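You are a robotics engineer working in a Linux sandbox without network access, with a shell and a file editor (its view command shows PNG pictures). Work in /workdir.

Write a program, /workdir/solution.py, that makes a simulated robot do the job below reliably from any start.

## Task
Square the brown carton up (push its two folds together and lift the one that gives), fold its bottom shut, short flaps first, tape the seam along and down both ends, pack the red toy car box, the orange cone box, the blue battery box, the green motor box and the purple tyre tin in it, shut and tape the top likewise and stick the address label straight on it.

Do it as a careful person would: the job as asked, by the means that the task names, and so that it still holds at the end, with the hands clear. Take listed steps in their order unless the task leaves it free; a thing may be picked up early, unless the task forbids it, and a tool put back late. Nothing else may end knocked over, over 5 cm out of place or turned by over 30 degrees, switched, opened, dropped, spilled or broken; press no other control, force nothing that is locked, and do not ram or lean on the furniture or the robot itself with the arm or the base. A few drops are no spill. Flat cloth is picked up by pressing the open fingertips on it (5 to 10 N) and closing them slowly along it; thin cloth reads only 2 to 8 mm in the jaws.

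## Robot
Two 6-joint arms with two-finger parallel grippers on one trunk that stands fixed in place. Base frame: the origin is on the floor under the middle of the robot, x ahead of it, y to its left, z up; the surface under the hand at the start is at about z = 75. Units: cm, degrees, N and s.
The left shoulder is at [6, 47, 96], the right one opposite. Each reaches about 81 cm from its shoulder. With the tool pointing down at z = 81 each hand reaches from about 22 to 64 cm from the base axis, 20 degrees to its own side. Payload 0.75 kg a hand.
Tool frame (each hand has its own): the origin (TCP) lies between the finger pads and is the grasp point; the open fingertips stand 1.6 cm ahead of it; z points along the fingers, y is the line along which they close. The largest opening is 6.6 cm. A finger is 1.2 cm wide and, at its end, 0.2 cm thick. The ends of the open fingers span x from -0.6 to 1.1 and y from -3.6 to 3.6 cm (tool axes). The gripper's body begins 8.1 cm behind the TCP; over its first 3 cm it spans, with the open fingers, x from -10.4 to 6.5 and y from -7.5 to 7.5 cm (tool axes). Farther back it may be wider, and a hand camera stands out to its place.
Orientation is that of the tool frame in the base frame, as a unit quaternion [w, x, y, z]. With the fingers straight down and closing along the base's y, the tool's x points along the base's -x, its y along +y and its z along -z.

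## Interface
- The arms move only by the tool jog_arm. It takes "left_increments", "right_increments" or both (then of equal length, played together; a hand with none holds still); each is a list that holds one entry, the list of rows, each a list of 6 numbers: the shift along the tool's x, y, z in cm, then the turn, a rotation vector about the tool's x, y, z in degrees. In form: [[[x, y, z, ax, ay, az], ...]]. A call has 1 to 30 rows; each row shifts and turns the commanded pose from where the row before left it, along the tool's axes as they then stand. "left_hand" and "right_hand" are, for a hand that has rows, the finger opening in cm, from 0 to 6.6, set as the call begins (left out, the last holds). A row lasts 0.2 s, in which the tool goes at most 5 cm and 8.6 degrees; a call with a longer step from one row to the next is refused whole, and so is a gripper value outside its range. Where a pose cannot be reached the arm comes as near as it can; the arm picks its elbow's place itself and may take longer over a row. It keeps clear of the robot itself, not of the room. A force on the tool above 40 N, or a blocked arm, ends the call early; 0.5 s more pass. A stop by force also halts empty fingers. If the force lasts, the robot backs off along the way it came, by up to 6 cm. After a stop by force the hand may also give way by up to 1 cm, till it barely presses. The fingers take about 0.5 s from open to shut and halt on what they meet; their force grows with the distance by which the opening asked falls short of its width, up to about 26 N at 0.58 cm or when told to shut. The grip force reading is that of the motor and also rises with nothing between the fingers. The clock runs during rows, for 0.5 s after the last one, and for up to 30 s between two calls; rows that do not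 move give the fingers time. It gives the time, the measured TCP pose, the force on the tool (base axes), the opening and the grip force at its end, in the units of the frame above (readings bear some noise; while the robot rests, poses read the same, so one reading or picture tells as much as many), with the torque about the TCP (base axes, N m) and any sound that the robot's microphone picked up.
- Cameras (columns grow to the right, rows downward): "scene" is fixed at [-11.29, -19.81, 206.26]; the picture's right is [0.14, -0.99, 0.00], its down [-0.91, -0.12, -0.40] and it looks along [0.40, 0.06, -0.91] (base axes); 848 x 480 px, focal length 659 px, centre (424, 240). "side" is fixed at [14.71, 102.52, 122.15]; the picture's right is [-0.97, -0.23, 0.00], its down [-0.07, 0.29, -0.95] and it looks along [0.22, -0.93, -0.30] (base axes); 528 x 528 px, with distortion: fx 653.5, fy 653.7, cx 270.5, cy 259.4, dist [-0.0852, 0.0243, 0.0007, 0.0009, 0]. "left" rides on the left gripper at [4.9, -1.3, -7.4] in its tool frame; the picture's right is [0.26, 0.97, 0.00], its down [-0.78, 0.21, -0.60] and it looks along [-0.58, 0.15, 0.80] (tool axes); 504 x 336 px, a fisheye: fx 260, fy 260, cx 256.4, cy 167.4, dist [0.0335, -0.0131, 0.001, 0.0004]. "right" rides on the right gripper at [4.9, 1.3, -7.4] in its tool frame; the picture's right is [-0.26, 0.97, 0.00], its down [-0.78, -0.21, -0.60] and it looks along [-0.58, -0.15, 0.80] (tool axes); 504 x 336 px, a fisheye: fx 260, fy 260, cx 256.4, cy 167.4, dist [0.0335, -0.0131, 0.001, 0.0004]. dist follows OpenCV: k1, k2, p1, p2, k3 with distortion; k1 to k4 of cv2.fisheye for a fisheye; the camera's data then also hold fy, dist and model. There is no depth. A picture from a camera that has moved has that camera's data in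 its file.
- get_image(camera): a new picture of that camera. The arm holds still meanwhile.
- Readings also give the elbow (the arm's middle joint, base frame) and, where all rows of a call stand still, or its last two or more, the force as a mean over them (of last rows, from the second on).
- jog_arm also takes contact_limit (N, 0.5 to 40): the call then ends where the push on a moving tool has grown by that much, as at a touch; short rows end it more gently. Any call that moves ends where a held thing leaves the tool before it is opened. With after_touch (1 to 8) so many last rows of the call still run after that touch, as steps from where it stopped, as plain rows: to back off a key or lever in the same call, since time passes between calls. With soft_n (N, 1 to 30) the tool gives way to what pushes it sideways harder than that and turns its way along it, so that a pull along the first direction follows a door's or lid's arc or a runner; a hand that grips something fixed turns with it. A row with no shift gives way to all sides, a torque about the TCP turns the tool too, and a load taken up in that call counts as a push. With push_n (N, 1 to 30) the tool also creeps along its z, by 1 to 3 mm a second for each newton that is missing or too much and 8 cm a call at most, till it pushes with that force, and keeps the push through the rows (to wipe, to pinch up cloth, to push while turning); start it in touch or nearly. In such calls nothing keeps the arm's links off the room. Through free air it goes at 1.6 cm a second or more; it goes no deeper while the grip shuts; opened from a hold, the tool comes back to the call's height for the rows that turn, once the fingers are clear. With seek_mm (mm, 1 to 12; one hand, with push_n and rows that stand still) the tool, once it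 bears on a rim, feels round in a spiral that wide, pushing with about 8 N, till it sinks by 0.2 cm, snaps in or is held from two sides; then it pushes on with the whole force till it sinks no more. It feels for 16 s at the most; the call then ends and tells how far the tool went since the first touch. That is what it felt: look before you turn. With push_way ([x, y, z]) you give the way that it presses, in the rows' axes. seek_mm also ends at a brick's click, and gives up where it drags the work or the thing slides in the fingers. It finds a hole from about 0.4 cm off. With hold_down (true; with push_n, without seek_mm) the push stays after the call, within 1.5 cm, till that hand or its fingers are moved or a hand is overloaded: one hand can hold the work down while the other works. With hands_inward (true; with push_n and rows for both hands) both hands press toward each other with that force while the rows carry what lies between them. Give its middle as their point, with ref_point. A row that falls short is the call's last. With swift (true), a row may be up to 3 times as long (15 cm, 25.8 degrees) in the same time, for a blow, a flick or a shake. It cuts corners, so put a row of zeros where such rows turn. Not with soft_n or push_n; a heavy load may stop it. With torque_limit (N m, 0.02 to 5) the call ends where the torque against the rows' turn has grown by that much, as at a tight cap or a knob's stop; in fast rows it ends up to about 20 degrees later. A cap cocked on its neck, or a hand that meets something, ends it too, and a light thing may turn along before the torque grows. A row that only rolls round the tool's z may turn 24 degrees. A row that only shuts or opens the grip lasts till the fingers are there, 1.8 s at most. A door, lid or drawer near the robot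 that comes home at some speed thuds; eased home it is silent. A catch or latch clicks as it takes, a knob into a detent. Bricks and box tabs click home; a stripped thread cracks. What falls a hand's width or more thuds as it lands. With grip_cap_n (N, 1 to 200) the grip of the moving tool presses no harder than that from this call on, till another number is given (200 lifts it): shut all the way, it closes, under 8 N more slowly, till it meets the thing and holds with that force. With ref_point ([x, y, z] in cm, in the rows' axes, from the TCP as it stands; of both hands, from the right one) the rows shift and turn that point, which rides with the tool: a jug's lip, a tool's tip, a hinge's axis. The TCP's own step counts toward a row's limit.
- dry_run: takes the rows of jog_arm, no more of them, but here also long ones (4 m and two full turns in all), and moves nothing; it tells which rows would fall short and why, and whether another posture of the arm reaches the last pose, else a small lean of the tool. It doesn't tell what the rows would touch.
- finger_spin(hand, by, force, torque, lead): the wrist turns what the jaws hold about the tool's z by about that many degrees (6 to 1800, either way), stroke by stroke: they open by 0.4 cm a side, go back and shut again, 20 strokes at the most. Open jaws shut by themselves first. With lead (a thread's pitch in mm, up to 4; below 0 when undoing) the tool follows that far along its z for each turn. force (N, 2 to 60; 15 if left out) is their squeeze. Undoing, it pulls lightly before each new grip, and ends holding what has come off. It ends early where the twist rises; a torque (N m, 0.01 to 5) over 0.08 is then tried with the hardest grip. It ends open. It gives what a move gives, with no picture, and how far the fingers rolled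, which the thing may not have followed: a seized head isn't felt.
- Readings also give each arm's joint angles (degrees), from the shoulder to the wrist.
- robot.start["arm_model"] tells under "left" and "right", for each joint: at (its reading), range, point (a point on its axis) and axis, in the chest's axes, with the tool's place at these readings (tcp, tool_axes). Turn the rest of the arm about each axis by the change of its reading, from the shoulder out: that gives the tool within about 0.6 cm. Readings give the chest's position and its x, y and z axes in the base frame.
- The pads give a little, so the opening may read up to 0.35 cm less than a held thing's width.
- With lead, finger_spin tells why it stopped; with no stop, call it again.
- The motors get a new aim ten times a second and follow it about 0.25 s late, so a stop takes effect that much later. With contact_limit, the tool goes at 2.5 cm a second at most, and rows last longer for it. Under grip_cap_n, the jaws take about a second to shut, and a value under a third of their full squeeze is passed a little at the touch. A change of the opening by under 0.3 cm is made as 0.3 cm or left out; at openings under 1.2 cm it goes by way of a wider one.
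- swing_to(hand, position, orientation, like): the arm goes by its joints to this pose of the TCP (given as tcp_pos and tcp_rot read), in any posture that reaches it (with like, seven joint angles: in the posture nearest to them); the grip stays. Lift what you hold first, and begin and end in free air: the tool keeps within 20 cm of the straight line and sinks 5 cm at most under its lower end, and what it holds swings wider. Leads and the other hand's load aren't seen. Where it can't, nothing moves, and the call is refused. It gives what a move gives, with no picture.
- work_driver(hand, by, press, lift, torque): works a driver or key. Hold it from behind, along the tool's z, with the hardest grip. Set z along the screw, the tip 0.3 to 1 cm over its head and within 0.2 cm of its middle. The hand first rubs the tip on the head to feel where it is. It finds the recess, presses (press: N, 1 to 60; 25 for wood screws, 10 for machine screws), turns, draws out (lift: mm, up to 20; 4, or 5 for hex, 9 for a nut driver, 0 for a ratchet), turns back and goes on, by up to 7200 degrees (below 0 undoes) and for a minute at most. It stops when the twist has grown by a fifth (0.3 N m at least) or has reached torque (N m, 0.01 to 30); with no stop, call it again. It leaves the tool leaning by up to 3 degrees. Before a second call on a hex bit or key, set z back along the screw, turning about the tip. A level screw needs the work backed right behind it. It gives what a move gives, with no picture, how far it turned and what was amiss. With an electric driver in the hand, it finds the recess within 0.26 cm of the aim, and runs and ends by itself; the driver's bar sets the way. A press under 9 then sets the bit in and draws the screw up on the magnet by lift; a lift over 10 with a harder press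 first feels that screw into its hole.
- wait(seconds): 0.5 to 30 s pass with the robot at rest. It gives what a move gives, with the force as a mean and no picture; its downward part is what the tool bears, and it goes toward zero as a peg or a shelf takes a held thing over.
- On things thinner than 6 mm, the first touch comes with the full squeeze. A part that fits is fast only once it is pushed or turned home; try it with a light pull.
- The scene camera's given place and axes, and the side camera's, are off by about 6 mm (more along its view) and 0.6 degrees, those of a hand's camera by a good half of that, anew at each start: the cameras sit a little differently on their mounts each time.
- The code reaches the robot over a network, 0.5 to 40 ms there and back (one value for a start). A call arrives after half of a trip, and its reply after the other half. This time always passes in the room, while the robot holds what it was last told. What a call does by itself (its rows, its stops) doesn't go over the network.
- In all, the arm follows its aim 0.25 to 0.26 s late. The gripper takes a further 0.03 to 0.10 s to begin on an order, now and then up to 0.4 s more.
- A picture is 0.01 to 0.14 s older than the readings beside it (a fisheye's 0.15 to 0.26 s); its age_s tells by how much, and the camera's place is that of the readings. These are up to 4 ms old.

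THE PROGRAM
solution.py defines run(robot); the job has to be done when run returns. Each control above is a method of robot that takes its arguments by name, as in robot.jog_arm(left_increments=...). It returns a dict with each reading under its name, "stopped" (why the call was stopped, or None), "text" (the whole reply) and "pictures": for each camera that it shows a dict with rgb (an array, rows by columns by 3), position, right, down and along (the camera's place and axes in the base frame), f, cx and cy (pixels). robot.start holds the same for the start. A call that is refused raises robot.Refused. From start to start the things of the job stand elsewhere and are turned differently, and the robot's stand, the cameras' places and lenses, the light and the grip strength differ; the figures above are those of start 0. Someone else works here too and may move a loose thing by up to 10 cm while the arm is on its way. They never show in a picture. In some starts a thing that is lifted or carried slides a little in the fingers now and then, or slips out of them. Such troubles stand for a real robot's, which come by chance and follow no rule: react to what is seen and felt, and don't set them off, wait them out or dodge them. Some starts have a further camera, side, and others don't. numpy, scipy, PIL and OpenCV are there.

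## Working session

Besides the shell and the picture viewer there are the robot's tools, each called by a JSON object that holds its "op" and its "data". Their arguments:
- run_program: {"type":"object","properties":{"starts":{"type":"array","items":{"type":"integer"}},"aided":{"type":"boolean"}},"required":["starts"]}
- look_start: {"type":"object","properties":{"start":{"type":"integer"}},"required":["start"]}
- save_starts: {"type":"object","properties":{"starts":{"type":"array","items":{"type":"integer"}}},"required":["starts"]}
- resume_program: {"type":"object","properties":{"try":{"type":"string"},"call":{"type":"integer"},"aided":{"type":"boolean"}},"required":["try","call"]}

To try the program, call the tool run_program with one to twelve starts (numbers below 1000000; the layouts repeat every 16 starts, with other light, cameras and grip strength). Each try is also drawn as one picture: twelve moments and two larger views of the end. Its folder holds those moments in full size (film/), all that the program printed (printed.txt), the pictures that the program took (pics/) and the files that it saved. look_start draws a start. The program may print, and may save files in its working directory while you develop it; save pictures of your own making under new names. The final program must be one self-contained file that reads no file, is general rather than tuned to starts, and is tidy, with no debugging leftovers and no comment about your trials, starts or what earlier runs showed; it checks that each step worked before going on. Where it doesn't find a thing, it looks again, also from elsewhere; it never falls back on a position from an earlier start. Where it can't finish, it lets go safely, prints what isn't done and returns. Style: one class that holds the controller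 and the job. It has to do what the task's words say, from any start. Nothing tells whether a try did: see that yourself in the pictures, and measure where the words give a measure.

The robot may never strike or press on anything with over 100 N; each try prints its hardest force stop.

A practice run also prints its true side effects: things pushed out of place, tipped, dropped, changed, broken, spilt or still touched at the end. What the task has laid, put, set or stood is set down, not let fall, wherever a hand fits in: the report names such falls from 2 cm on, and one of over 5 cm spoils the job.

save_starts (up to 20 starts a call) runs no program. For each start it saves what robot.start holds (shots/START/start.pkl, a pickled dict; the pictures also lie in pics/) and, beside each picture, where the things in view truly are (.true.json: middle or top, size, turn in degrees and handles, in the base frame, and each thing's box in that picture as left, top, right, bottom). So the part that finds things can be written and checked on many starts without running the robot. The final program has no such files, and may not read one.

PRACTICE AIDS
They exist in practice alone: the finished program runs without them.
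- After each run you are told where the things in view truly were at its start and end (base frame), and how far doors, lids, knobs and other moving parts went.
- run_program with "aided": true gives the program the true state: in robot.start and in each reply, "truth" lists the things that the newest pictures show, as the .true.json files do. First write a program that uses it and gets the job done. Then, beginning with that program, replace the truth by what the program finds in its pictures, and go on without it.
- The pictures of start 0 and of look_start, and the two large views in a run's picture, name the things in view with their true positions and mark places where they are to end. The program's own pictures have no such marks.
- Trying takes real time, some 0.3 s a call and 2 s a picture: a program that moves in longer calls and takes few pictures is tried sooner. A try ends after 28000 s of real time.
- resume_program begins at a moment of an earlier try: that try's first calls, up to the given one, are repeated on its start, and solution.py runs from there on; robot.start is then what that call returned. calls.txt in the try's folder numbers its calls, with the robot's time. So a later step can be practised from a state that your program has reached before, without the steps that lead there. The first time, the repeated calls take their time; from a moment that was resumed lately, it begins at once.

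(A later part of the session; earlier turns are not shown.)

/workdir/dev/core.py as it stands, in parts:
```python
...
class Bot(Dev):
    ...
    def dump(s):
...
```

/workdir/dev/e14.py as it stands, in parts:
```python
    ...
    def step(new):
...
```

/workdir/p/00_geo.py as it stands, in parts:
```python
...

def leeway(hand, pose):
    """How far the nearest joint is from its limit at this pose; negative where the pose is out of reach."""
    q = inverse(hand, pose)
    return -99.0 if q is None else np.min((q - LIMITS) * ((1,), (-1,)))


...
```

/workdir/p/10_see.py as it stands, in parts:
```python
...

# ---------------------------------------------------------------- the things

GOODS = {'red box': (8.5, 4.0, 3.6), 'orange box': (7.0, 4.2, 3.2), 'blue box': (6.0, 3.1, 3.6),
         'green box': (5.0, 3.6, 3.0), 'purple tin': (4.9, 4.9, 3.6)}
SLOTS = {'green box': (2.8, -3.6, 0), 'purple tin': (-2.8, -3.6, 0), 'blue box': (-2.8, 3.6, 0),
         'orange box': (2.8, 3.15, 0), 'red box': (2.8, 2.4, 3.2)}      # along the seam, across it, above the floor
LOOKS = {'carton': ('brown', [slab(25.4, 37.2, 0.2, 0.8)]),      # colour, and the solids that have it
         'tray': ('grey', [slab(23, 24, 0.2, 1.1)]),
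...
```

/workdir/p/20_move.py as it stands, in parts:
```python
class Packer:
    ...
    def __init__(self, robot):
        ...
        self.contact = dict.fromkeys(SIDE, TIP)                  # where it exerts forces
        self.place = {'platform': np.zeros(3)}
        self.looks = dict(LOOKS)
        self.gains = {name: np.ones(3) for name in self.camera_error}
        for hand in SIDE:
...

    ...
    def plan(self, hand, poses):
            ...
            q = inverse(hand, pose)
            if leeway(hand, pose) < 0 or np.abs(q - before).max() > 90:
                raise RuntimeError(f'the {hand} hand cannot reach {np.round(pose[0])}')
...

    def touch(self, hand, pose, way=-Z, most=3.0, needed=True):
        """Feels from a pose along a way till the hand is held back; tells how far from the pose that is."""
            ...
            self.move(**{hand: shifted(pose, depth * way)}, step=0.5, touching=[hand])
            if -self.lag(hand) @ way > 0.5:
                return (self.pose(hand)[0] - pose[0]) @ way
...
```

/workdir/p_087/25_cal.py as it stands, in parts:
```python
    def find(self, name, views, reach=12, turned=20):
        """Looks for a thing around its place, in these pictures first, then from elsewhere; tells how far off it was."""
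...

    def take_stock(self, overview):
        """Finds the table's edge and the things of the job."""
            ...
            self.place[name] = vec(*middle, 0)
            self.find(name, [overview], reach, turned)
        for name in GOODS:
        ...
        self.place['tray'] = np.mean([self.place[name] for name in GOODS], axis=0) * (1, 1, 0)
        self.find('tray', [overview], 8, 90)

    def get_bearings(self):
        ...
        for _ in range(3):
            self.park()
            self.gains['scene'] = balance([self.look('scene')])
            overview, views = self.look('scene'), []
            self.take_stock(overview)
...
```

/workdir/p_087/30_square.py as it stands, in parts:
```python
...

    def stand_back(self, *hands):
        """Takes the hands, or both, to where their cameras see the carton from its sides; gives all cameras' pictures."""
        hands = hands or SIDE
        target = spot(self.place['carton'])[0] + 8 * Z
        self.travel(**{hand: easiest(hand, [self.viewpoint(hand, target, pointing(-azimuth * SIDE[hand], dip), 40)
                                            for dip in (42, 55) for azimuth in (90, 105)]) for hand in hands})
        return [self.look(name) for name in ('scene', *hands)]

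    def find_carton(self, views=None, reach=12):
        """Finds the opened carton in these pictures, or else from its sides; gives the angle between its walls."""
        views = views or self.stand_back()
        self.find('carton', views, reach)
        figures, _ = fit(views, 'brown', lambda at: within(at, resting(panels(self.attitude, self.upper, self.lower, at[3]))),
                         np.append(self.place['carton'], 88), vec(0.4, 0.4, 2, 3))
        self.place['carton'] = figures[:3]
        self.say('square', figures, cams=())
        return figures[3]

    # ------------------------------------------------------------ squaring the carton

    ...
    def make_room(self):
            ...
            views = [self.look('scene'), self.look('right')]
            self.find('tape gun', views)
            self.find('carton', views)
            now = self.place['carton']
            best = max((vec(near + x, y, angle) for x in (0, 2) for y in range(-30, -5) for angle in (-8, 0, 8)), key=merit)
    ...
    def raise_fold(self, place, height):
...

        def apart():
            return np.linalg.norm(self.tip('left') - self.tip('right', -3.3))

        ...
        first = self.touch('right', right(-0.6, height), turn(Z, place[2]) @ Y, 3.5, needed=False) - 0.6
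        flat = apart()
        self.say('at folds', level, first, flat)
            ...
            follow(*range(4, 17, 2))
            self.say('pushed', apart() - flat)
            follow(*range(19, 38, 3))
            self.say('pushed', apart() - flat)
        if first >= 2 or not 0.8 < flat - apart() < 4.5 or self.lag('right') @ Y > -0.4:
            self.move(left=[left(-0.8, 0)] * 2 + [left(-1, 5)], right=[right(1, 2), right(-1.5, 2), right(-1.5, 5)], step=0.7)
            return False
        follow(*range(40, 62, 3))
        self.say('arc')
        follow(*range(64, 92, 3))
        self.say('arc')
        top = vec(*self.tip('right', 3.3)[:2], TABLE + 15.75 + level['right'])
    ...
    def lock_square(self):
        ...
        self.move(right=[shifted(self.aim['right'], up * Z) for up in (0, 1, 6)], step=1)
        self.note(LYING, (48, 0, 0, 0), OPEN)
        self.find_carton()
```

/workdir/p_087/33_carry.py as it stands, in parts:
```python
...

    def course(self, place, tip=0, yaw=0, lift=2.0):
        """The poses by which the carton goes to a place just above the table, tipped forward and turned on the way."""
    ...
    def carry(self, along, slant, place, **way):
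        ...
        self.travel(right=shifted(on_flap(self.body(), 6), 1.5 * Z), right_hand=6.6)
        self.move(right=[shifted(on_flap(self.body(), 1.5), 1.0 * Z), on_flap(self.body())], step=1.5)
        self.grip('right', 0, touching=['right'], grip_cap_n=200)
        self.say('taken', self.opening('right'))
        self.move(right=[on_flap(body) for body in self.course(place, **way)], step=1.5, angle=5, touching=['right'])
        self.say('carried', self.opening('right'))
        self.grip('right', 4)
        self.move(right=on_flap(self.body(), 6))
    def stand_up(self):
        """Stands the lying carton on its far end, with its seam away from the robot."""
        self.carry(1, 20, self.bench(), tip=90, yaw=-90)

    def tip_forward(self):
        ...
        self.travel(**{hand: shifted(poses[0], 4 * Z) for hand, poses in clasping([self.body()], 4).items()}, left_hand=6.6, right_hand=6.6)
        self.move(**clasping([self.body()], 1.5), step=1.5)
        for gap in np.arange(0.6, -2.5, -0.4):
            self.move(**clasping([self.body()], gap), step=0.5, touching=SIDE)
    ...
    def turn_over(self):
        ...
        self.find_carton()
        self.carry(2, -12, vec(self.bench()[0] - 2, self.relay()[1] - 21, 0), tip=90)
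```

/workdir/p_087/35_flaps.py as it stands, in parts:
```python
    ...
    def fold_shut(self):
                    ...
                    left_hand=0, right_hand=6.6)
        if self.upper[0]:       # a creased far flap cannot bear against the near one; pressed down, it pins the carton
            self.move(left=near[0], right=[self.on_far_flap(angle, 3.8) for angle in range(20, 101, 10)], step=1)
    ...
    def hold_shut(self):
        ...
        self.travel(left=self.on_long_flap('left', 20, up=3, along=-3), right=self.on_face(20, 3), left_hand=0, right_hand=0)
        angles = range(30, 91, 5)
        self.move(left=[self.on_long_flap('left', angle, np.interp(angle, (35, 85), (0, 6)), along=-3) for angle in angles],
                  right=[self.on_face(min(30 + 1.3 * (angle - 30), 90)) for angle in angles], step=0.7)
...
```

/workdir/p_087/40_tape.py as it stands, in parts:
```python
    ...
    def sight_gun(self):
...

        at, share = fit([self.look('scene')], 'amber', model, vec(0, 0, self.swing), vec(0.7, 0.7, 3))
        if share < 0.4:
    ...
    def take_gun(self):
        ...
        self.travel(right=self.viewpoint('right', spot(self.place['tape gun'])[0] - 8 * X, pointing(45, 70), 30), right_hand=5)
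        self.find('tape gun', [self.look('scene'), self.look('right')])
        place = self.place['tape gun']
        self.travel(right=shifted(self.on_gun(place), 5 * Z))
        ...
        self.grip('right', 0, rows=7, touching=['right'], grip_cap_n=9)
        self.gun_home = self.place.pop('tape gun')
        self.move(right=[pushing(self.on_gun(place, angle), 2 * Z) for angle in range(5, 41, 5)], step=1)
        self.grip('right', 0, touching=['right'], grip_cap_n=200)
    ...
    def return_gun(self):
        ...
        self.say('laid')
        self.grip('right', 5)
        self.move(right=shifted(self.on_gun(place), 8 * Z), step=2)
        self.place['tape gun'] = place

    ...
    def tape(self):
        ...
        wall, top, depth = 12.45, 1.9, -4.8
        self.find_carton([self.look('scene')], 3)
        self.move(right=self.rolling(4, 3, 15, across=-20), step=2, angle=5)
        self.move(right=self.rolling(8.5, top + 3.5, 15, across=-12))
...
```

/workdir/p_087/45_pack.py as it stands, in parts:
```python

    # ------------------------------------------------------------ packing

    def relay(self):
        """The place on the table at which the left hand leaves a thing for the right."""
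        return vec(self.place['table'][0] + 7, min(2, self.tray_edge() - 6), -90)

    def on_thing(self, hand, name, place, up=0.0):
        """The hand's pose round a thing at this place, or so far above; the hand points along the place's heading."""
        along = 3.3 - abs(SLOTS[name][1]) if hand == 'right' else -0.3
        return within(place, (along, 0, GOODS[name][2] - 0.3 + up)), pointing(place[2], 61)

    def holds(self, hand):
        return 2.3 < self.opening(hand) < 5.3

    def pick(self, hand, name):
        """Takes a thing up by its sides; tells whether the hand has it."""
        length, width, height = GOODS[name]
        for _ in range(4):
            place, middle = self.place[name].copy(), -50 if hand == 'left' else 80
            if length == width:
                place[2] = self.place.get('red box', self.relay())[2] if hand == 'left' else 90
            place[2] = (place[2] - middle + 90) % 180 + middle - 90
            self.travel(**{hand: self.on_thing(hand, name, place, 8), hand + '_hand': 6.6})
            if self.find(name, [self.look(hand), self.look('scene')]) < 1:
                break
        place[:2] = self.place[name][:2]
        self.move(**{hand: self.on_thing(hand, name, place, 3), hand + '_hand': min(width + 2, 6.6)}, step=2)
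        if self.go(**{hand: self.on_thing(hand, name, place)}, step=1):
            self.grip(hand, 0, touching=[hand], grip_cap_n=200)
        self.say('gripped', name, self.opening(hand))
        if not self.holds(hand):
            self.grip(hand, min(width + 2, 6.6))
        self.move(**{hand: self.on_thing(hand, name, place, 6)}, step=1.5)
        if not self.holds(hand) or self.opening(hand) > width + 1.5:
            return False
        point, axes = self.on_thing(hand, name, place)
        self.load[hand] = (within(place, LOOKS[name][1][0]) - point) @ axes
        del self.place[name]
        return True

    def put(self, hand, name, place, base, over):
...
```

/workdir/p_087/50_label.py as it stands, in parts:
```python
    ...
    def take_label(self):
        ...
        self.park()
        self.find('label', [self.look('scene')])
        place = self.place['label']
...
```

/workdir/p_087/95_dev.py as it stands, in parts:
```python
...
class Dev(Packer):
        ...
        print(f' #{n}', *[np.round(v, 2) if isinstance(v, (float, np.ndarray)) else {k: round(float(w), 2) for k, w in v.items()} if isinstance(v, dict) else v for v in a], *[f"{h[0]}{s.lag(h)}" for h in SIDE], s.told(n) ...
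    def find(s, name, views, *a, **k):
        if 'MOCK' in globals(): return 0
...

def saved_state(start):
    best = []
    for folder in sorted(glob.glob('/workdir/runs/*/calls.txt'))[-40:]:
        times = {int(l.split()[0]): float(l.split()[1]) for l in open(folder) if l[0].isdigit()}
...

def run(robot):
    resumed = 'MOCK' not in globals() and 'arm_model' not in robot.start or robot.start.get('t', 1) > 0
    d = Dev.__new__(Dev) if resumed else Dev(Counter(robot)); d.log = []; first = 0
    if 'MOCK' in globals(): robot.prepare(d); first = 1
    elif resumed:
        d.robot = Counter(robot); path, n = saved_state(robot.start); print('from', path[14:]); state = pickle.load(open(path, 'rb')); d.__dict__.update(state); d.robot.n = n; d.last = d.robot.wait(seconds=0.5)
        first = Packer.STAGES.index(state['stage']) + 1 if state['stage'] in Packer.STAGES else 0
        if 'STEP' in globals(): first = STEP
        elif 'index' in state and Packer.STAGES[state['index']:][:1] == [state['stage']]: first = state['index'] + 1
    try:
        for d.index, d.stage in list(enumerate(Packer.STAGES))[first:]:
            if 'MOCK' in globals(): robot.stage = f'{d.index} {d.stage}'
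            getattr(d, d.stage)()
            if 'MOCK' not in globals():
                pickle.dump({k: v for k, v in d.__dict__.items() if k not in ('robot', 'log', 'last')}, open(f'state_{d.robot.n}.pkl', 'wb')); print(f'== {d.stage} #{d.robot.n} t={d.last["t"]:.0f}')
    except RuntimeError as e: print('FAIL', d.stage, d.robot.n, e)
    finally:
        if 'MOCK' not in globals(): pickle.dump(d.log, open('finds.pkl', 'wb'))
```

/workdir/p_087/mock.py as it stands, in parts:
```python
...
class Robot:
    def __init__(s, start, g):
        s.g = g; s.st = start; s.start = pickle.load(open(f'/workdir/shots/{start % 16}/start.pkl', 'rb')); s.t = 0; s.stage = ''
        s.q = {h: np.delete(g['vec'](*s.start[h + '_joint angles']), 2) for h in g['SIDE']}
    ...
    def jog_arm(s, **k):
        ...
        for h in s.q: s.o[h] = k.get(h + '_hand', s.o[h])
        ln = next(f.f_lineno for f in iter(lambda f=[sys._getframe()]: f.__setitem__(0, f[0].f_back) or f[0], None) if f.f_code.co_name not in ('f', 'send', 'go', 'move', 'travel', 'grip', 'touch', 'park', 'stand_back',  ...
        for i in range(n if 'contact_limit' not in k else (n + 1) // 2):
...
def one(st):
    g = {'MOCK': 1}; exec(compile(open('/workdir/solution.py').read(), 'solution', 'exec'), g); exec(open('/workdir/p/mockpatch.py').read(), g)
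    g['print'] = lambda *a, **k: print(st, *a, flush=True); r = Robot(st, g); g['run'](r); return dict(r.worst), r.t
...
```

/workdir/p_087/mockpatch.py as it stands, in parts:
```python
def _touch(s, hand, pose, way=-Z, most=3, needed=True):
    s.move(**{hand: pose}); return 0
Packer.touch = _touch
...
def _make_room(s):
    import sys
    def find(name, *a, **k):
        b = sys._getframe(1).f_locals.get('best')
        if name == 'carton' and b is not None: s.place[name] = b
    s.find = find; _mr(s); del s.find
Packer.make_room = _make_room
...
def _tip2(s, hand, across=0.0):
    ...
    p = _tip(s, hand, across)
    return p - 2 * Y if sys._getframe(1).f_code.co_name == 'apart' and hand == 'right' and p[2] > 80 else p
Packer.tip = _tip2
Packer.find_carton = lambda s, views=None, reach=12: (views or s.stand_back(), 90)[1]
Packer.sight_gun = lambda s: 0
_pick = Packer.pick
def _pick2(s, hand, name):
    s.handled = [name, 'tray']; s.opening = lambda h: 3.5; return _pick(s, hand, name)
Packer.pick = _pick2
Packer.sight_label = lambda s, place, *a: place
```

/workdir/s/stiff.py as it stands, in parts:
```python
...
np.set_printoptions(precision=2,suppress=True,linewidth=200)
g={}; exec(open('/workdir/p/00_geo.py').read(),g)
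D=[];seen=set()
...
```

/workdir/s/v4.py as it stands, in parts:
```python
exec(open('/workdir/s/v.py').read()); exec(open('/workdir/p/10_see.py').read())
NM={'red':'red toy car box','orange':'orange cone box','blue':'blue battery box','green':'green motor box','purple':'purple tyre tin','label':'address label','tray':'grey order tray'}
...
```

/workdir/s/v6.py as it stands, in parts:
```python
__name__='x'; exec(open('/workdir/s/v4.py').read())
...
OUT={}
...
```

View /workdir/v/a.png

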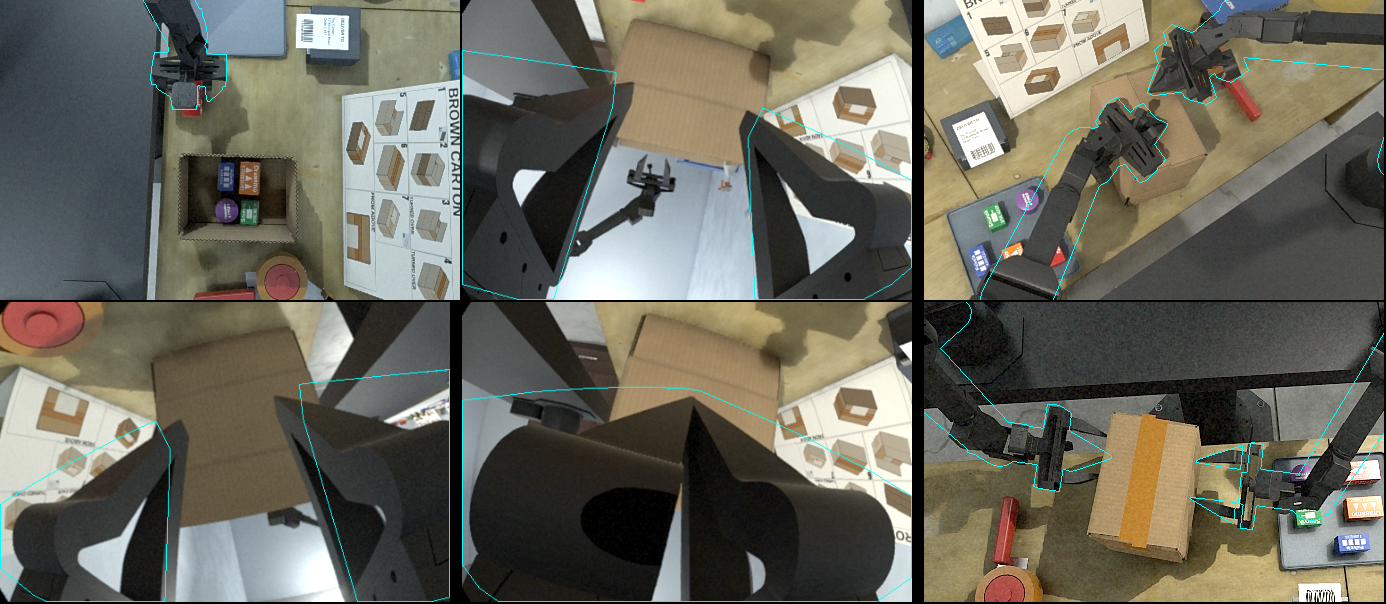

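```bash
cd /workdir && python - <<'E'
exec(open('/workdir/s/sub.py').read())
sub('00_geo.py',("""def leeway(hand, pose):
    \"\"\"How far the nearest joint is from its limit at this pose; negative where the pose is out of reach.\"\"\"
    q = inverse(hand, pose)
    return -99.0 if q is None else np.min((q - LIMITS) * ((1,), (-1,)))
""","""def leeway(hand, pose, offset=0):
    \"\"\"How far the nearest joint is from its limit at this pose; negative where the pose is out of reach.\"\"\"
    q = inverse(hand, pose)
    return -99.0 if q is None else np.min((q - offset - LIMITS) * ((1,), (-1,)))
"""))
sub('10_see.py',
("""SLOTS = {'green box': (2.8, -3.6, 0), 'purple tin': (-2.8, -3.6, 0), 'blue box': (-2.8, 3.6, 0),
         'orange box': (2.8, 3.15, 0), 'red box': (2.8, 2.4, 3.2)}      # along the seam, across it, above the floor
""","""SLOTS = {'red box': (2.8, 2.4), 'orange box': (-2.8, 3.15), 'blue box': (2.6, 3.6),      # along the seam and across it
         'green box': (2.6, -3.6), 'purple tin': (-2.8, -3.7)}
"""),
("""# ---------------------------------------------------------------- the things
""","""def match(views, looks, around, reach, turned):
    \"\"\"Like fit, for the place of a thing with these looks that is within reach of a place and turned by so much at most.\"\"\"
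    colour, solids = looks
    headings = around[2] + np.linspace(-turned, turned, 2 * round(turned / 7) + 1)
    return max((fit(views, colour, lambda at: [within(at, points) for points in solids],
                    search(seen, colour, solids, around, reach, headings), vec(0.5, 0.5, 4)) for seen in views),
               key=lambda result: result[1])


def apart(a, b):
    return np.linalg.norm(a[:2] - b[:2])


# ---------------------------------------------------------------- the things
"""))
sub('20_move.py',
("            if leeway(hand, pose) < 0 or np.abs","            if leeway(hand, pose, self.offset[hand]) < 1 or np.abs"),
("        self.place = {'platform': np.zeros(3)}\n","        self.held = {}                                           # what a hand holds, and how to put it down\n        self.place = {'platform': np.zeros(3)}\n"),
("most=3.0, needed=True):","most=3.0, needed=True, firm=0.5):"),
("@ way > 0.5:","@ way > firm:"),
)
s=open('p/20_move.py').read()
s+='''
    def vantage(self, hand, target, toward, distance):
        """A free pose in which the hand's camera sees the target from as near to a direction as can be."""
        poses = [self.viewpoint(hand, target, pointing(azimuth, dip, roll), distance)
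                 for azimuth in range(-180, 180, 15) for dip in (30, 45, 60, 75) for roll in range(-135, 136, 45)]
        for pose in sorted(poses, key=lambda pose: -(pose[0] + pose[1] @ self.mount[hand][0]) @ toward):
            if leeway(hand, pose) > 15 and self.deficit(hand, pose) <= 0:
                return pose
        raise RuntimeError(f'the {hand} hand cannot look at {np.round(target)}')
'''
open('p/20_move.py','w').write(s)
between('25_cal.py',"    def find(self","    def take_stock",'''    # ------------------------------------------------------------ finding things

    def find(self, name, views, reach=12, turned=20):
        """Looks for a thing around its place in these pictures; tells whether it shows there."""
        place, _, share = match(views, self.looks[name], self.place[name], reach, turned)
        if share > 0.5:
            self.place[name] = place
        return share > 0.5

    def seek(self, name, views, reach=12, turned=20):
        """Finds a thing in these pictures, or else farther off and from elsewhere; gives the pictures that showed it."""
        for toward in ((0, 0, 1), (-1, 0, 1), (0, 1, 1), (0, -1, 1), None):
            if self.find(name, views, reach, turned):
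                return views
            if toward is None:
                raise RuntimeError(f'the {name} is not to be seen')
            hand, reach, turned = 'left' if self.place[name][1] > -5 else 'right', np.maximum(reach, 20), max(turned, 45)
            self.park()
            views = [self.look('scene')]
            self.travel(**{hand: self.vantage(hand, spot(self.place[name])[0], unit(toward), 45), hand + '_hand': 6.6})
            views.append(self.look(hand))

    def confirm(self, name):
        """Makes sure from above that a thing has not been moved since it was found."""
        views, before = [self.look('scene')], self.place[name]
        colour, solids = self.looks[name]
        place, score, _ = match(views, self.looks[name], before, 12, 14)
        gain = score - fit(views, colour, lambda at: [within(at, points) for points in solids], before, vec(0.01, 0.01, 0.05))[1]
        self.say('confirm', apart(place, before), gain, cams=())
        if apart(place, before) > 1.5 and gain > 40:
            self.place[name] = place
            raise RuntimeError(f'the {name} has been moved')

''')
s=open('p/25_cal.py').read().replace("self.find(name, [overview]","self.seek(name, [overview]").replace("self.find('tray', [overview]","self.seek('tray', [overview]"); open('p/25_cal.py','w').write(s)
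between('30_square.py',"        self.travel(**{hand: easiest(hand, [self.viewpoint","    # ------------------------------------------------------------ squaring",'''        self.travel(**{hand: easiest(hand, [self.viewpoint(hand, target, pointing(-azimuth * SIDE[hand], dip), 40)
                                            for dip in (42, 55) for azimuth in (90, 105)]) for hand in hands},
                    **{hand + '_hand': 6.6 for hand in hands})
        return [self.look(name) for name in ('scene', *hands)]

    def find_carton(self):
        """Finds the opened carton from above and from its sides; gives the angle between its walls."""
        views = self.seek('carton', self.stand_back())
        figures, score, share = fit(views, 'brown', lambda at: within(at, resting(panels(self.attitude, self.upper, self.lower, at[3]))),
                                    np.append(self.place['carton'], 88), vec(0.4, 0.4, 2, 3))
        self.place['carton'] = figures[:3]
        self.say('square', figures, score, share, cams=())
        return figures[3]

''')
sub('30_square.py',
('''    def stand_back(self, *hands):
        """Takes the hands, or both, to where their cameras see the carton from its sides; gives all cameras' pictures."""
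        hands = hands or SIDE
''','''    def stand_back(self):
        """Takes the hands to where their cameras see the carton from its sides; gives all cameras' pictures."""
'''),
("""for hand in hands},
                    **{hand + '_hand': 6.6 for hand in hands})
        return [self.look(name) for name in ('scene', *hands)]""","""for hand in SIDE},
                    left_hand=6.6, right_hand=6.6)
        return [self.look(name) for name in ('scene', *SIDE)]"""),
("""            self.find('tape gun', views)
            self.find('carton', views)
""","""            self.seek('tape gun', views)
            self.seek('carton', views)
"""),
("        def apart():\n","        def span():\n"),("flat = apart()","flat = span()"),("flat - apart() <","flat - span() <"),
("""            self.say('pushed', apart() - flat)
            follow(*range(19, 38, 3))
            self.say('pushed', apart() - flat)""","""            follow(*range(19, 38, 3))
            self.say('pushed', span() - flat)"""),
("""        follow(*range(40, 62, 3))
        self.say('arc')
        follow(*range(64, 92, 3))
""","""        follow(*range(40, 62, 3))
        follow(*range(64, 92, 3))
"""))
sub('33_carry.py',
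("""        self.move(right=[shifted(on_flap(self.body(), 1.5)""","""        self.confirm('carton')
        self.move(right=[shifted(on_flap(self.body(), 1.5)"""),
("""        self.say('taken', self.opening('right'))
""","""        self.say('taken', self.opening('right'))
        if not 0.12 < self.opening('right') < 0.8:
            raise RuntimeError('the flap is not between the fingers')
"""),
("""        self.move(**clasping([self.body()], 1.5), step=1.5)
""","""        self.confirm('carton')
        self.move(**clasping([self.body()], 1.5), step=1.5)
"""),
("""        self.carry(1, 20, self.bench(), tip=90, yaw=-90)""","""        self.find_carton()
        self.carry(1, 20, self.bench(), tip=90, yaw=-90)"""),
("vec(self.bench()[0] - 2, self.relay()[1] - 21, 0)","self.berth()"),
("""    def course(self""",'''    def berth(self):
        """The place at which the carton is packed."""
        return vec(self.bench()[0] - 2, min(-19, self.tray_edge() - 27), 0)

    def course(self'''))
sub('35_flaps.py',
("""        if self.upper[0]:  ""","""        self.confirm('carton')
        if self.upper[0]:  """),
("""        angles = range(30, 91, 5)
""","""        self.confirm('carton')
        angles = range(30, 91, 5)
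"""))
sub('40_tape.py',
("at, share = fit(","at, _, share = fit("),
("        self.find('tape gun', [self.look('scene'), self.look('right')])\n","        if not self.find('tape gun', [self.look('scene'), self.look('right')]):\n            raise RuntimeError('the tape gun is not to be seen')\n"),
("""        self.gun_home = self.place.pop('tape gun')
""","""        if self.gun_home is None or apart(place, self.gun_home) > 3:
            self.gun_home = place
        del self.place['tape gun']
        self.held['right'] = 'tape gun', self.return_gun
"""),
("""        self.grip('right', 5)
""","""        self.grip('right', 5)
        del self.held['right']
"""),
("self.find_carton([self.look('scene')], 3)","self.find('carton', [self.look('scene')], 3)"))
s=open('p/40_tape.py').read()
s+='''
    def taped(self, seen, middle, out, length):
        """Whether the picture shows tape on both sides of the seam's line, over a length of a face about this point."""
        axes = self.body()[1] @ np.column_stack([np.cross(Y, out), Y, out])
        plane = grid(self.at(*middle), axes, (length / 2, 6.5), 4)
        colours = cv2.blur(sample(seen, plane).astype('float32') * self.gains[seen['name']], (5, 3)) + 2
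        redness = np.log(colours[..., 0] / colours[..., 2])
        lanes = np.minimum(redness[18:26].max(0), redness[27:35].max(0)) - np.median(np.r_[redness[:10], redness[-10:]])
        self.say('tape', lanes.min(), np.median(lanes), cams=())
        self.keep('tape', sample(seen, grid(self.at(*middle), axes, (length / 2 + 3, 9), 8)), lanes)
        return lanes.min() > 0.2

    def inspect_tape(self):
        """Looks at the seam and at both end walls; tells whether the tape is all there."""
        self.find_carton()
        whole = [self.taped(self.look('scene'), (0, 0, 0.7), Z, 19)]
        self.park('left')
        for end in (1, -1):
            middle = (11.5 * end, 0, -2.3)
            self.travel(right=self.vantage('right', self.at(*middle), self.body()[1] @ unit((end, -0.5, 0.4)), 26))
            whole.append(self.taped(self.look('right'), middle, end * X, 3.5))
        return all(whole)

    def seal(self):
        """Tapes the upper end shut."""
        self.hold_shut()
        self.take_gun()
        self.tape()
        self.return_gun()
        if not self.inspect_tape():
            self.say('TAPE INCOMPLETE')
'''
open('p/40_tape.py','w').write(s)
sub('20_move.py',("        self.looks = dict(LOOKS)\n","        self.looks, self.gun_home = dict(LOOKS), None\n"))
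open('p/45_pack.py','w').write('''
    # ------------------------------------------------------------ packing

    def relay(self, name):
        """A free place beside the carton at which the right hand can take this thing."""
        edge, space = self.place['table'][0], block((-4.5, -5, 1), (4.5, 5, 1))
        spots = [vec(np.clip(38, edge + 7, edge + 14) + more, self.berth()[1] + 21, -90) for more in (0, 4, -4, 8)]
        return max(spots, key=lambda place: min(self.room(within(place, space), name, 'tray', 'platform'), 1))

    def packed(self, name):
        """Whether a thing was last seen inside the carton."""
        middle, axes = self.body()
        return np.all(np.abs((spot(self.place[name])[0] - middle) @ axes)[:2] < (11.3, 7.8))

    def on_thing(self, name, place, dip, up=0.0, back=0.0):
        """The pose round a thing at this place, or so far above and behind; the hand points along the place's heading."""
        axes = pointing(place[2], dip)
        return within(place, (3.3 - abs(SLOTS[name][1]), 0, GOODS[name][2] - 0.3 + up)) - back * axes[:, 2], axes

    def grasps(self, name, hands, dips):
        """Ways to take a thing up, as merit, hand, place and dip; the merit is negative for those that will not do."""
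        length, width, _ = GOODS[name]
        x, y, angle = self.place[name]
        for azimuth in range(0, 360, 30) if length == width else (angle, angle + 180):
            for hand, dip in [(hand, dip) for hand in hands for dip in dips]:
                poses = [self.on_thing(name, (x, y, azimuth), dip, *off) for off in ((0, 0), (1, 10), (8, 0))]
                free = min(leeway(hand, pose) for pose in poses)
                room = min(self.room(hand_points(pose, min(width + 1.6, 6.6)), name, 'tray') for pose in poses) if free > 0 else 0
                yield min(free - 10, 12, 12 * room) - dip / 100, hand, vec(x, y, azimuth), dip

    def pick(self, name, hands, dips):
        """Takes a thing up by its sides, in the best of these ways; gives the hand and its dip."""
        width, before = GOODS[name][1], vec(0, 0, 0)
        for _ in range(4):
            _, hand, place, dip = max(self.grasps(name, hands, dips), key=lambda grasp: grasp[0])
            self.travel(**{hand: self.on_thing(name, place, dip, 1, 10), hand + '_hand': 6.6})
            if apart(place, before) < 0.8:
                break
            before = place
            self.seek(name, [self.look(hand), self.look('scene')])
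        self.move(**{hand: self.on_thing(name, place, dip, 0.5, 3.5), hand + '_hand': min(width + 1.8, 6.6)}, step=2)
        self.move(**{hand: self.on_thing(name, place, dip)}, step=1, touching=[hand])
        if self.lag(hand)[2] < 1:
            self.grip(hand, 0, touching=[hand], grip_cap_n=200)
        self.say('gripped', name, hand, dip, self.opening(hand))
        if not self.holds(hand) or self.lag(hand)[2] >= 1:
            raise RuntimeError(f'the {name} is not between the fingers')
        point, axes = self.on_thing(name, place, dip)
        self.load[hand] = (within(place, LOOKS[name][1][0]) - point) @ axes
        self.held[hand] = name, lambda: self.put_by(hand, name, dip)
        del self.place[name]
        self.move(**{hand: self.on_thing(name, place, dip, 6)}, step=1.5)
        return hand, dip

    def holds(self, hand):
        return 2.3 < self.opening(hand) < 6.3

    def put(self, hand, name, place, dip, base, over):
        """Lowers the thing from so high over a place till it rests on what is there, and lets it go."""
        self.move(**{hand: self.on_thing(name, place, dip, base + 4.5)}, step=1.5)
        sunk = self.touch(hand, self.on_thing(name, place, dip, base + 4.5), most=4.7, needed=False, firm=0.8)
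        self.say('down', name, self.opening(hand), sunk)
        if not self.holds(hand):
            raise RuntimeError(f'the {name} has slipped')
        self.grip(hand, min(self.opening(hand) + 1.2, 6.6), touching=[hand])
        self.load[hand], self.place[name] = np.zeros((0, 3)), place
        del self.held[hand]
        self.move(**{hand: self.on_thing(name, place, dip, over)}, step=2)

    def put_by(self, hand, name, dip):
        """Sets the thing down beside the carton."""
        place = max((self.relay(name) + (0, 0, turned) for turned in (0, 180)),
                    key=lambda place: min(leeway(hand, self.on_thing(name, place, dip, up)) for up in (0, 7)))
        self.travel(**{hand: self.on_thing(name, place, dip, 7)})
        self.put(hand, name, place, dip, -0.3, 7)

    def shove(self, name, slot):
        """Pushes the thing that was put first on to the carton's far end, by opening the fingers beside it."""
        def beside(along, up):
            return shifted(self.on_thing(name, slot, 61, up), (along - SLOTS[name][0]) * self.body()[1][:, 0])

        self.move(right=beside(-1.2, 6), right_hand=0, step=1)
        self.move(right=beside(-1.2, 0.5), step=1.5)
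        self.grip('right', 6.6)
        self.move(right=beside(1.9, 0.5), step=0.7, touching=['right'])
        self.say('shoved')
        self.move(right=[beside(0.5, 0.5), beside(0.5, 6)], step=1.5)

    def pack(self, name):
        """Puts a thing in the carton with the right hand; where that cannot get at it, it is first set beside the carton."""
        self.park()
        overview = [self.look('scene')]
        for other in list(GOODS)[list(GOODS).index(name) + 1:]:
            self.find(other, overview)
        self.seek(name, overview, 12, 90)
        if self.packed(name):
            return
        if max(grasp[0] for grasp in self.grasps(name, ['right'], [61])) < 3:
            hand, dip = self.pick(name, SIDE, (61, 75, 90))
            self.put_by(hand, name, dip)
        self.find_carton()
        self.park('left')
        self.pick(name, ['right'], [61])
        along, across = SLOTS[name]
        slot = vec(*self.at(along, across, 0)[:2], self.place['carton'][2] + 90 * np.sign(across))
        self.travel(right=self.on_thing(name, slot, 61, 20.5))
        self.confirm('carton')
        self.put('right', name, slot, 61, 0.5, 6)
        if name == next(iter(GOODS)):
            self.shove(name, slot)
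        self.move(right=shifted(self.aim['right'], 14.5 * Z), step=2)

    def pull_in(self):
        """Slides the packed carton to the bench."""
        self.find_carton()
        for name in GOODS:
            self.place.pop(name, None)
        self.carry(0, 10, self.bench(), lift=0.2)
''')
sub('50_label.py',("at, share = fit(","at, _, share = fit("),("self.find('label', [self.look('scene')])","self.seek('label', [self.look('scene')])"),
("        self.find_carton([self.look('scene')], 3)\n","        self.take_label()\n        self.confirm('carton')\n"),
("""        self.park()
""","""        self.park()
        self.seek('carton', [self.look('scene')])
"""))
open('p/90_run.py','w').write('''
    # ------------------------------------------------------------ the job

    def steps(self):
        return [('finding the things', self.get_bearings), ('squaring the carton up', self.open_up),
                ('standing it up', self.stand_up), ('folding its bottom shut', self.fold_shut), ('taping its bottom', self.seal),
                ('tipping it', self.tip_forward), ('turning it over', self.turn_over),
                *[(f'packing the {name}', lambda name=name: self.pack(name)) for name in GOODS],
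                ('drawing it near', self.pull_in), ('folding its top shut', self.fold_shut), ('taping its top', self.seal),
                ('sticking the label on', self.stick_label)]

    def open_up(self):
        self.square_up()
        self.lock_square()

    def recover(self):
        """After a mishap: puts down what the hands still hold, notes where they lost the rest, and draws them back."""
        self.last = self.robot.wait(seconds=1)
        for hand in SIDE:
            if hand in self.held and self.opening(hand) < 1:
                self.place[self.held.pop(hand)[0]] = self.tip(hand) * (1, 1, 0)
                self.load[hand], self.weight[hand], self.contact[hand] = np.zeros((0, 3)), [], TIP
            self.aim[hand] = self.pose(hand)
            self.rebase(hand)
            if hand not in self.held:
                self.grip(hand, min(self.opening(hand) + 1.5, 6.6))
        self.park(*(SIDE.keys() - self.held))
        for _, put_down in list(self.held.values()):
            put_down()
        self.park()

    def attempt(self, what, step):
        """Does a step, beginning anew after each mishap; tells whether it got done."""
        for again in range(5):
            try:
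                if again:
                    self.recover()
                step()
                return True
            except (RuntimeError, self.robot.Refused) as error:
                print(f'While {what}: {error}')
        return False
''')
sub('30_square.py',("""        self.note(LYING, (48, 0, 0, 0), OPEN)
        self.find_carton()
""","""        self.note(LYING, (48, 0, 0, 0), OPEN)
"""))
between('95_dev.py',"    def find(s, name","\n\ndef saved_state","""    def keep(s, *a):
        if 'MOCK' not in globals(): s.log.append((*a, {}))
    def find(s, name, views, *a, **k):
        if 'MOCK' in globals(): return True
        before = s.place[name]; r = Packer.find(s, name, views, *a, **k)
        if s.index and (name not in GOODS or len(a) or len(views) > 1 or apart(before, s.place[name]) > 1):
            s.log.append((name, s.place[name], s.looks[name], [{k: v for k, v in p.items() if k != 'tint'} for p in views], s.gains, dict(s.robot.truth)))
            print(f' #{s.robot.n} found' if r else f' #{s.robot.n} NOT FOUND', name, s.place[name], f'{apart(before, s.place[name]):.1f}', s.told(s.robot.n - 6) if name == 'carton' else '')
        return r
""")
between('95_dev.py',"def run(robot):",None,"""def run(robot):
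    resumed = 'MOCK' not in globals() and ('arm_model' not in robot.start or robot.start.get('t', 1) > 0)
    d = Dev.__new__(Dev) if resumed else Dev(Counter(robot)); d.log = []; first = 0
    if 'MOCK' in globals(): robot.prepare(d); first = 1
    elif resumed:
        d.robot = Counter(robot); path, n = saved_state(robot.start); print('from', path[14:]); state = pickle.load(open(path, 'rb')); d.__dict__.update(state); d.robot.n = n; d.last = d.robot.wait(seconds=0.5)
        first = globals().get('STEP', state['index'] + 1)
    try:
        for d.index, (what, step) in list(enumerate(d.steps()))[first:globals().get('LAST')]:
            if 'MOCK' in globals(): robot.stage = f'{d.index} {what[-14:]}'; step(); continue
            if not d.attempt(what, step): print('FAIL', what, d.robot.n); break
            pickle.dump({k: v for k, v in d.__dict__.items() if k not in ('robot', 'log', 'last')}, open(f'state_{d.robot.n}.pkl', 'wb')); print(f'== {d.index} {what} #{d.robot.n} t={d.last["t"]:.0f}')
        else: 'MOCK' in globals() or print('ALL DONE')
    except RuntimeError as e: print('FAIL', what, d.robot.n, e)
    finally:
        if 'MOCK' not in globals(): pickle.dump(d.log, open('finds.pkl', 'wb'))
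""")
s=open('p/mockpatch.py').read()
s=s.replace("def _touch(s, hand, pose, way=-Z, most=3, needed=True):\n    s.move(**{hand: pose}); return 0","def _touch(s, hand, pose, way=-Z, most=3, needed=True, firm=.5):\n    s.move(**{hand: pose if firm == .5 else shifted(pose, 4.6 * way)}); return 0")
s=s.replace("    def find(name, *a, **k):","    def find(name, *a, **k):").replace("s.find = find; _mr(s); del s.find","s.seek = find; _mr(s); del s.seek").replace("'apart' and","'span' and")
s=s.replace("Packer.find_carton = lambda s, views=None, reach=12: (views or s.stand_back(), 90)[1]","Packer.find_carton = lambda s: (s.stand_back(), 90)[1]\nPacker.confirm = lambda s, n: 0\nPacker.taped = lambda s, *a: True")
s=s[:s.index("_pick = Packer.pick")]+"""_pick = Packer.pick
def _pick2(s, name, *a):
    s.handled = list(GOODS) + ['tray']; return _pick(s, name, *a)
Packer.pick = _pick2
def _opening(s, hand):
    import sys
    n = sys._getframe(1).f_code.co_name
    return .25 if n == 'carry' else 3.5 if n in ('holds', 'put') else s.last[hand + '_opening']
Packer.opening = _opening
Packer.sight_label = lambda s, place, *a: place
"""
open('p/mockpatch.py','w').write(s)
E
sed -i "s/'touch', 'park'/'touch', 'put', 'park'/; s/s.g = g; s.st = start;/s.g = g; s.Refused = OSError; s.st = start;/" p/mock.py; p/b; time python p/mock.py
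```

```text
park           lim=((19.0,r,4,12),11) arms=((5.5,12),9) room=((14.1,l,12,tabl),7) speed=((-7.2,r,12),11)
1  the carton up lim=((5.8,l,5,907),11) arms=((8.0,904),2) room=((-0.3,r,870,tape),2) speed=((-10.0,r,826),1)
2 standing it up lim=((14.1,l,5,956),11) arms=((18.8,949),15) room=((0.8,r,944,plat),11) speed=((-11.6,r,949),15)
3 ts bottom shut lim=((16.8,l,4,1025),11) arms=((0.6,1025),2) room=((5.4,l,1032,tabl),2) speed=((-11.1,l,1035),12)
4 ing its bottom lim=((15.6,r,4,1205),0) arms=((1.9,1198),0) room=((-4.0,r,1152,tabl),15) speed=((-10.8,l,1089),0)
5 tipping it   lim=((12.8,r,5,969),11) arms=((14.7,971),0) room=((1.7,l,986,blue),10) speed=((-10.0,r,966),1)
6 urning it over lim=((8.3,r,5,945),0) arms=((23.8,991),0) room=((0.6,r,945,plat),2) speed=((-11.5,r,942),0)
7 ng the red box lim=((9.3,l,1,1290),9) arms=((21.9,1347),0) room=((-0.2,l,1321,top),0) speed=((-10.0,l,1282),2)
8 the orange box lim=((15.8,l,1,1321),0) arms=((21.9,1347),0) room=((-0.2,l,1321,top),0) speed=((-10.0,l,1282),3)
9 g the blue box lim=((17.0,l,1,1321),0) arms=((21.9,1347),0) room=((-0.2,l,1288,labe),11) speed=((-10.0,r,1347),0)
10  the green box lim=((6.9,l,1,1321),15) arms=((18.4,1347),15) room=((-0.2,l,1321,top),15) speed=((-10.4,r,1352),15)
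11 the purple tin lim=((16.2,l,1,1321),15) arms=((16.2,1282),11) room=((1.3,l,1288,plat),8) speed=((-11.0,r,1282),5)
12 rawing it near lim=((23.9,r,4,1361),12) arms=((14.6,949),0) room=((11.4,r,1361,tape),8) speed=((-10.0,l,1361),10)
13 g its top shut lim=((16.6,l,4,1025),0) arms=((0.8,1025),0) room=((2.5,l,1045,plat),11) speed=((-11.8,l,1035),12)
14 taping its top lim=((15.5,l,1,1092),15) arms=((1.7,1198),0) room=((-4.0,r,1152,tabl),15) speed=((-11.1,r,1235),1)
15 g the label on lim=((14.3,l,1,1418),0) arms=((0.3,1417),0) room=((0.6,l,1383,tabl),7) speed=((-10.0,l,1379),2)
time 977
real	2m19.009s
user	4m35.511s
sys	0m0.112s
```

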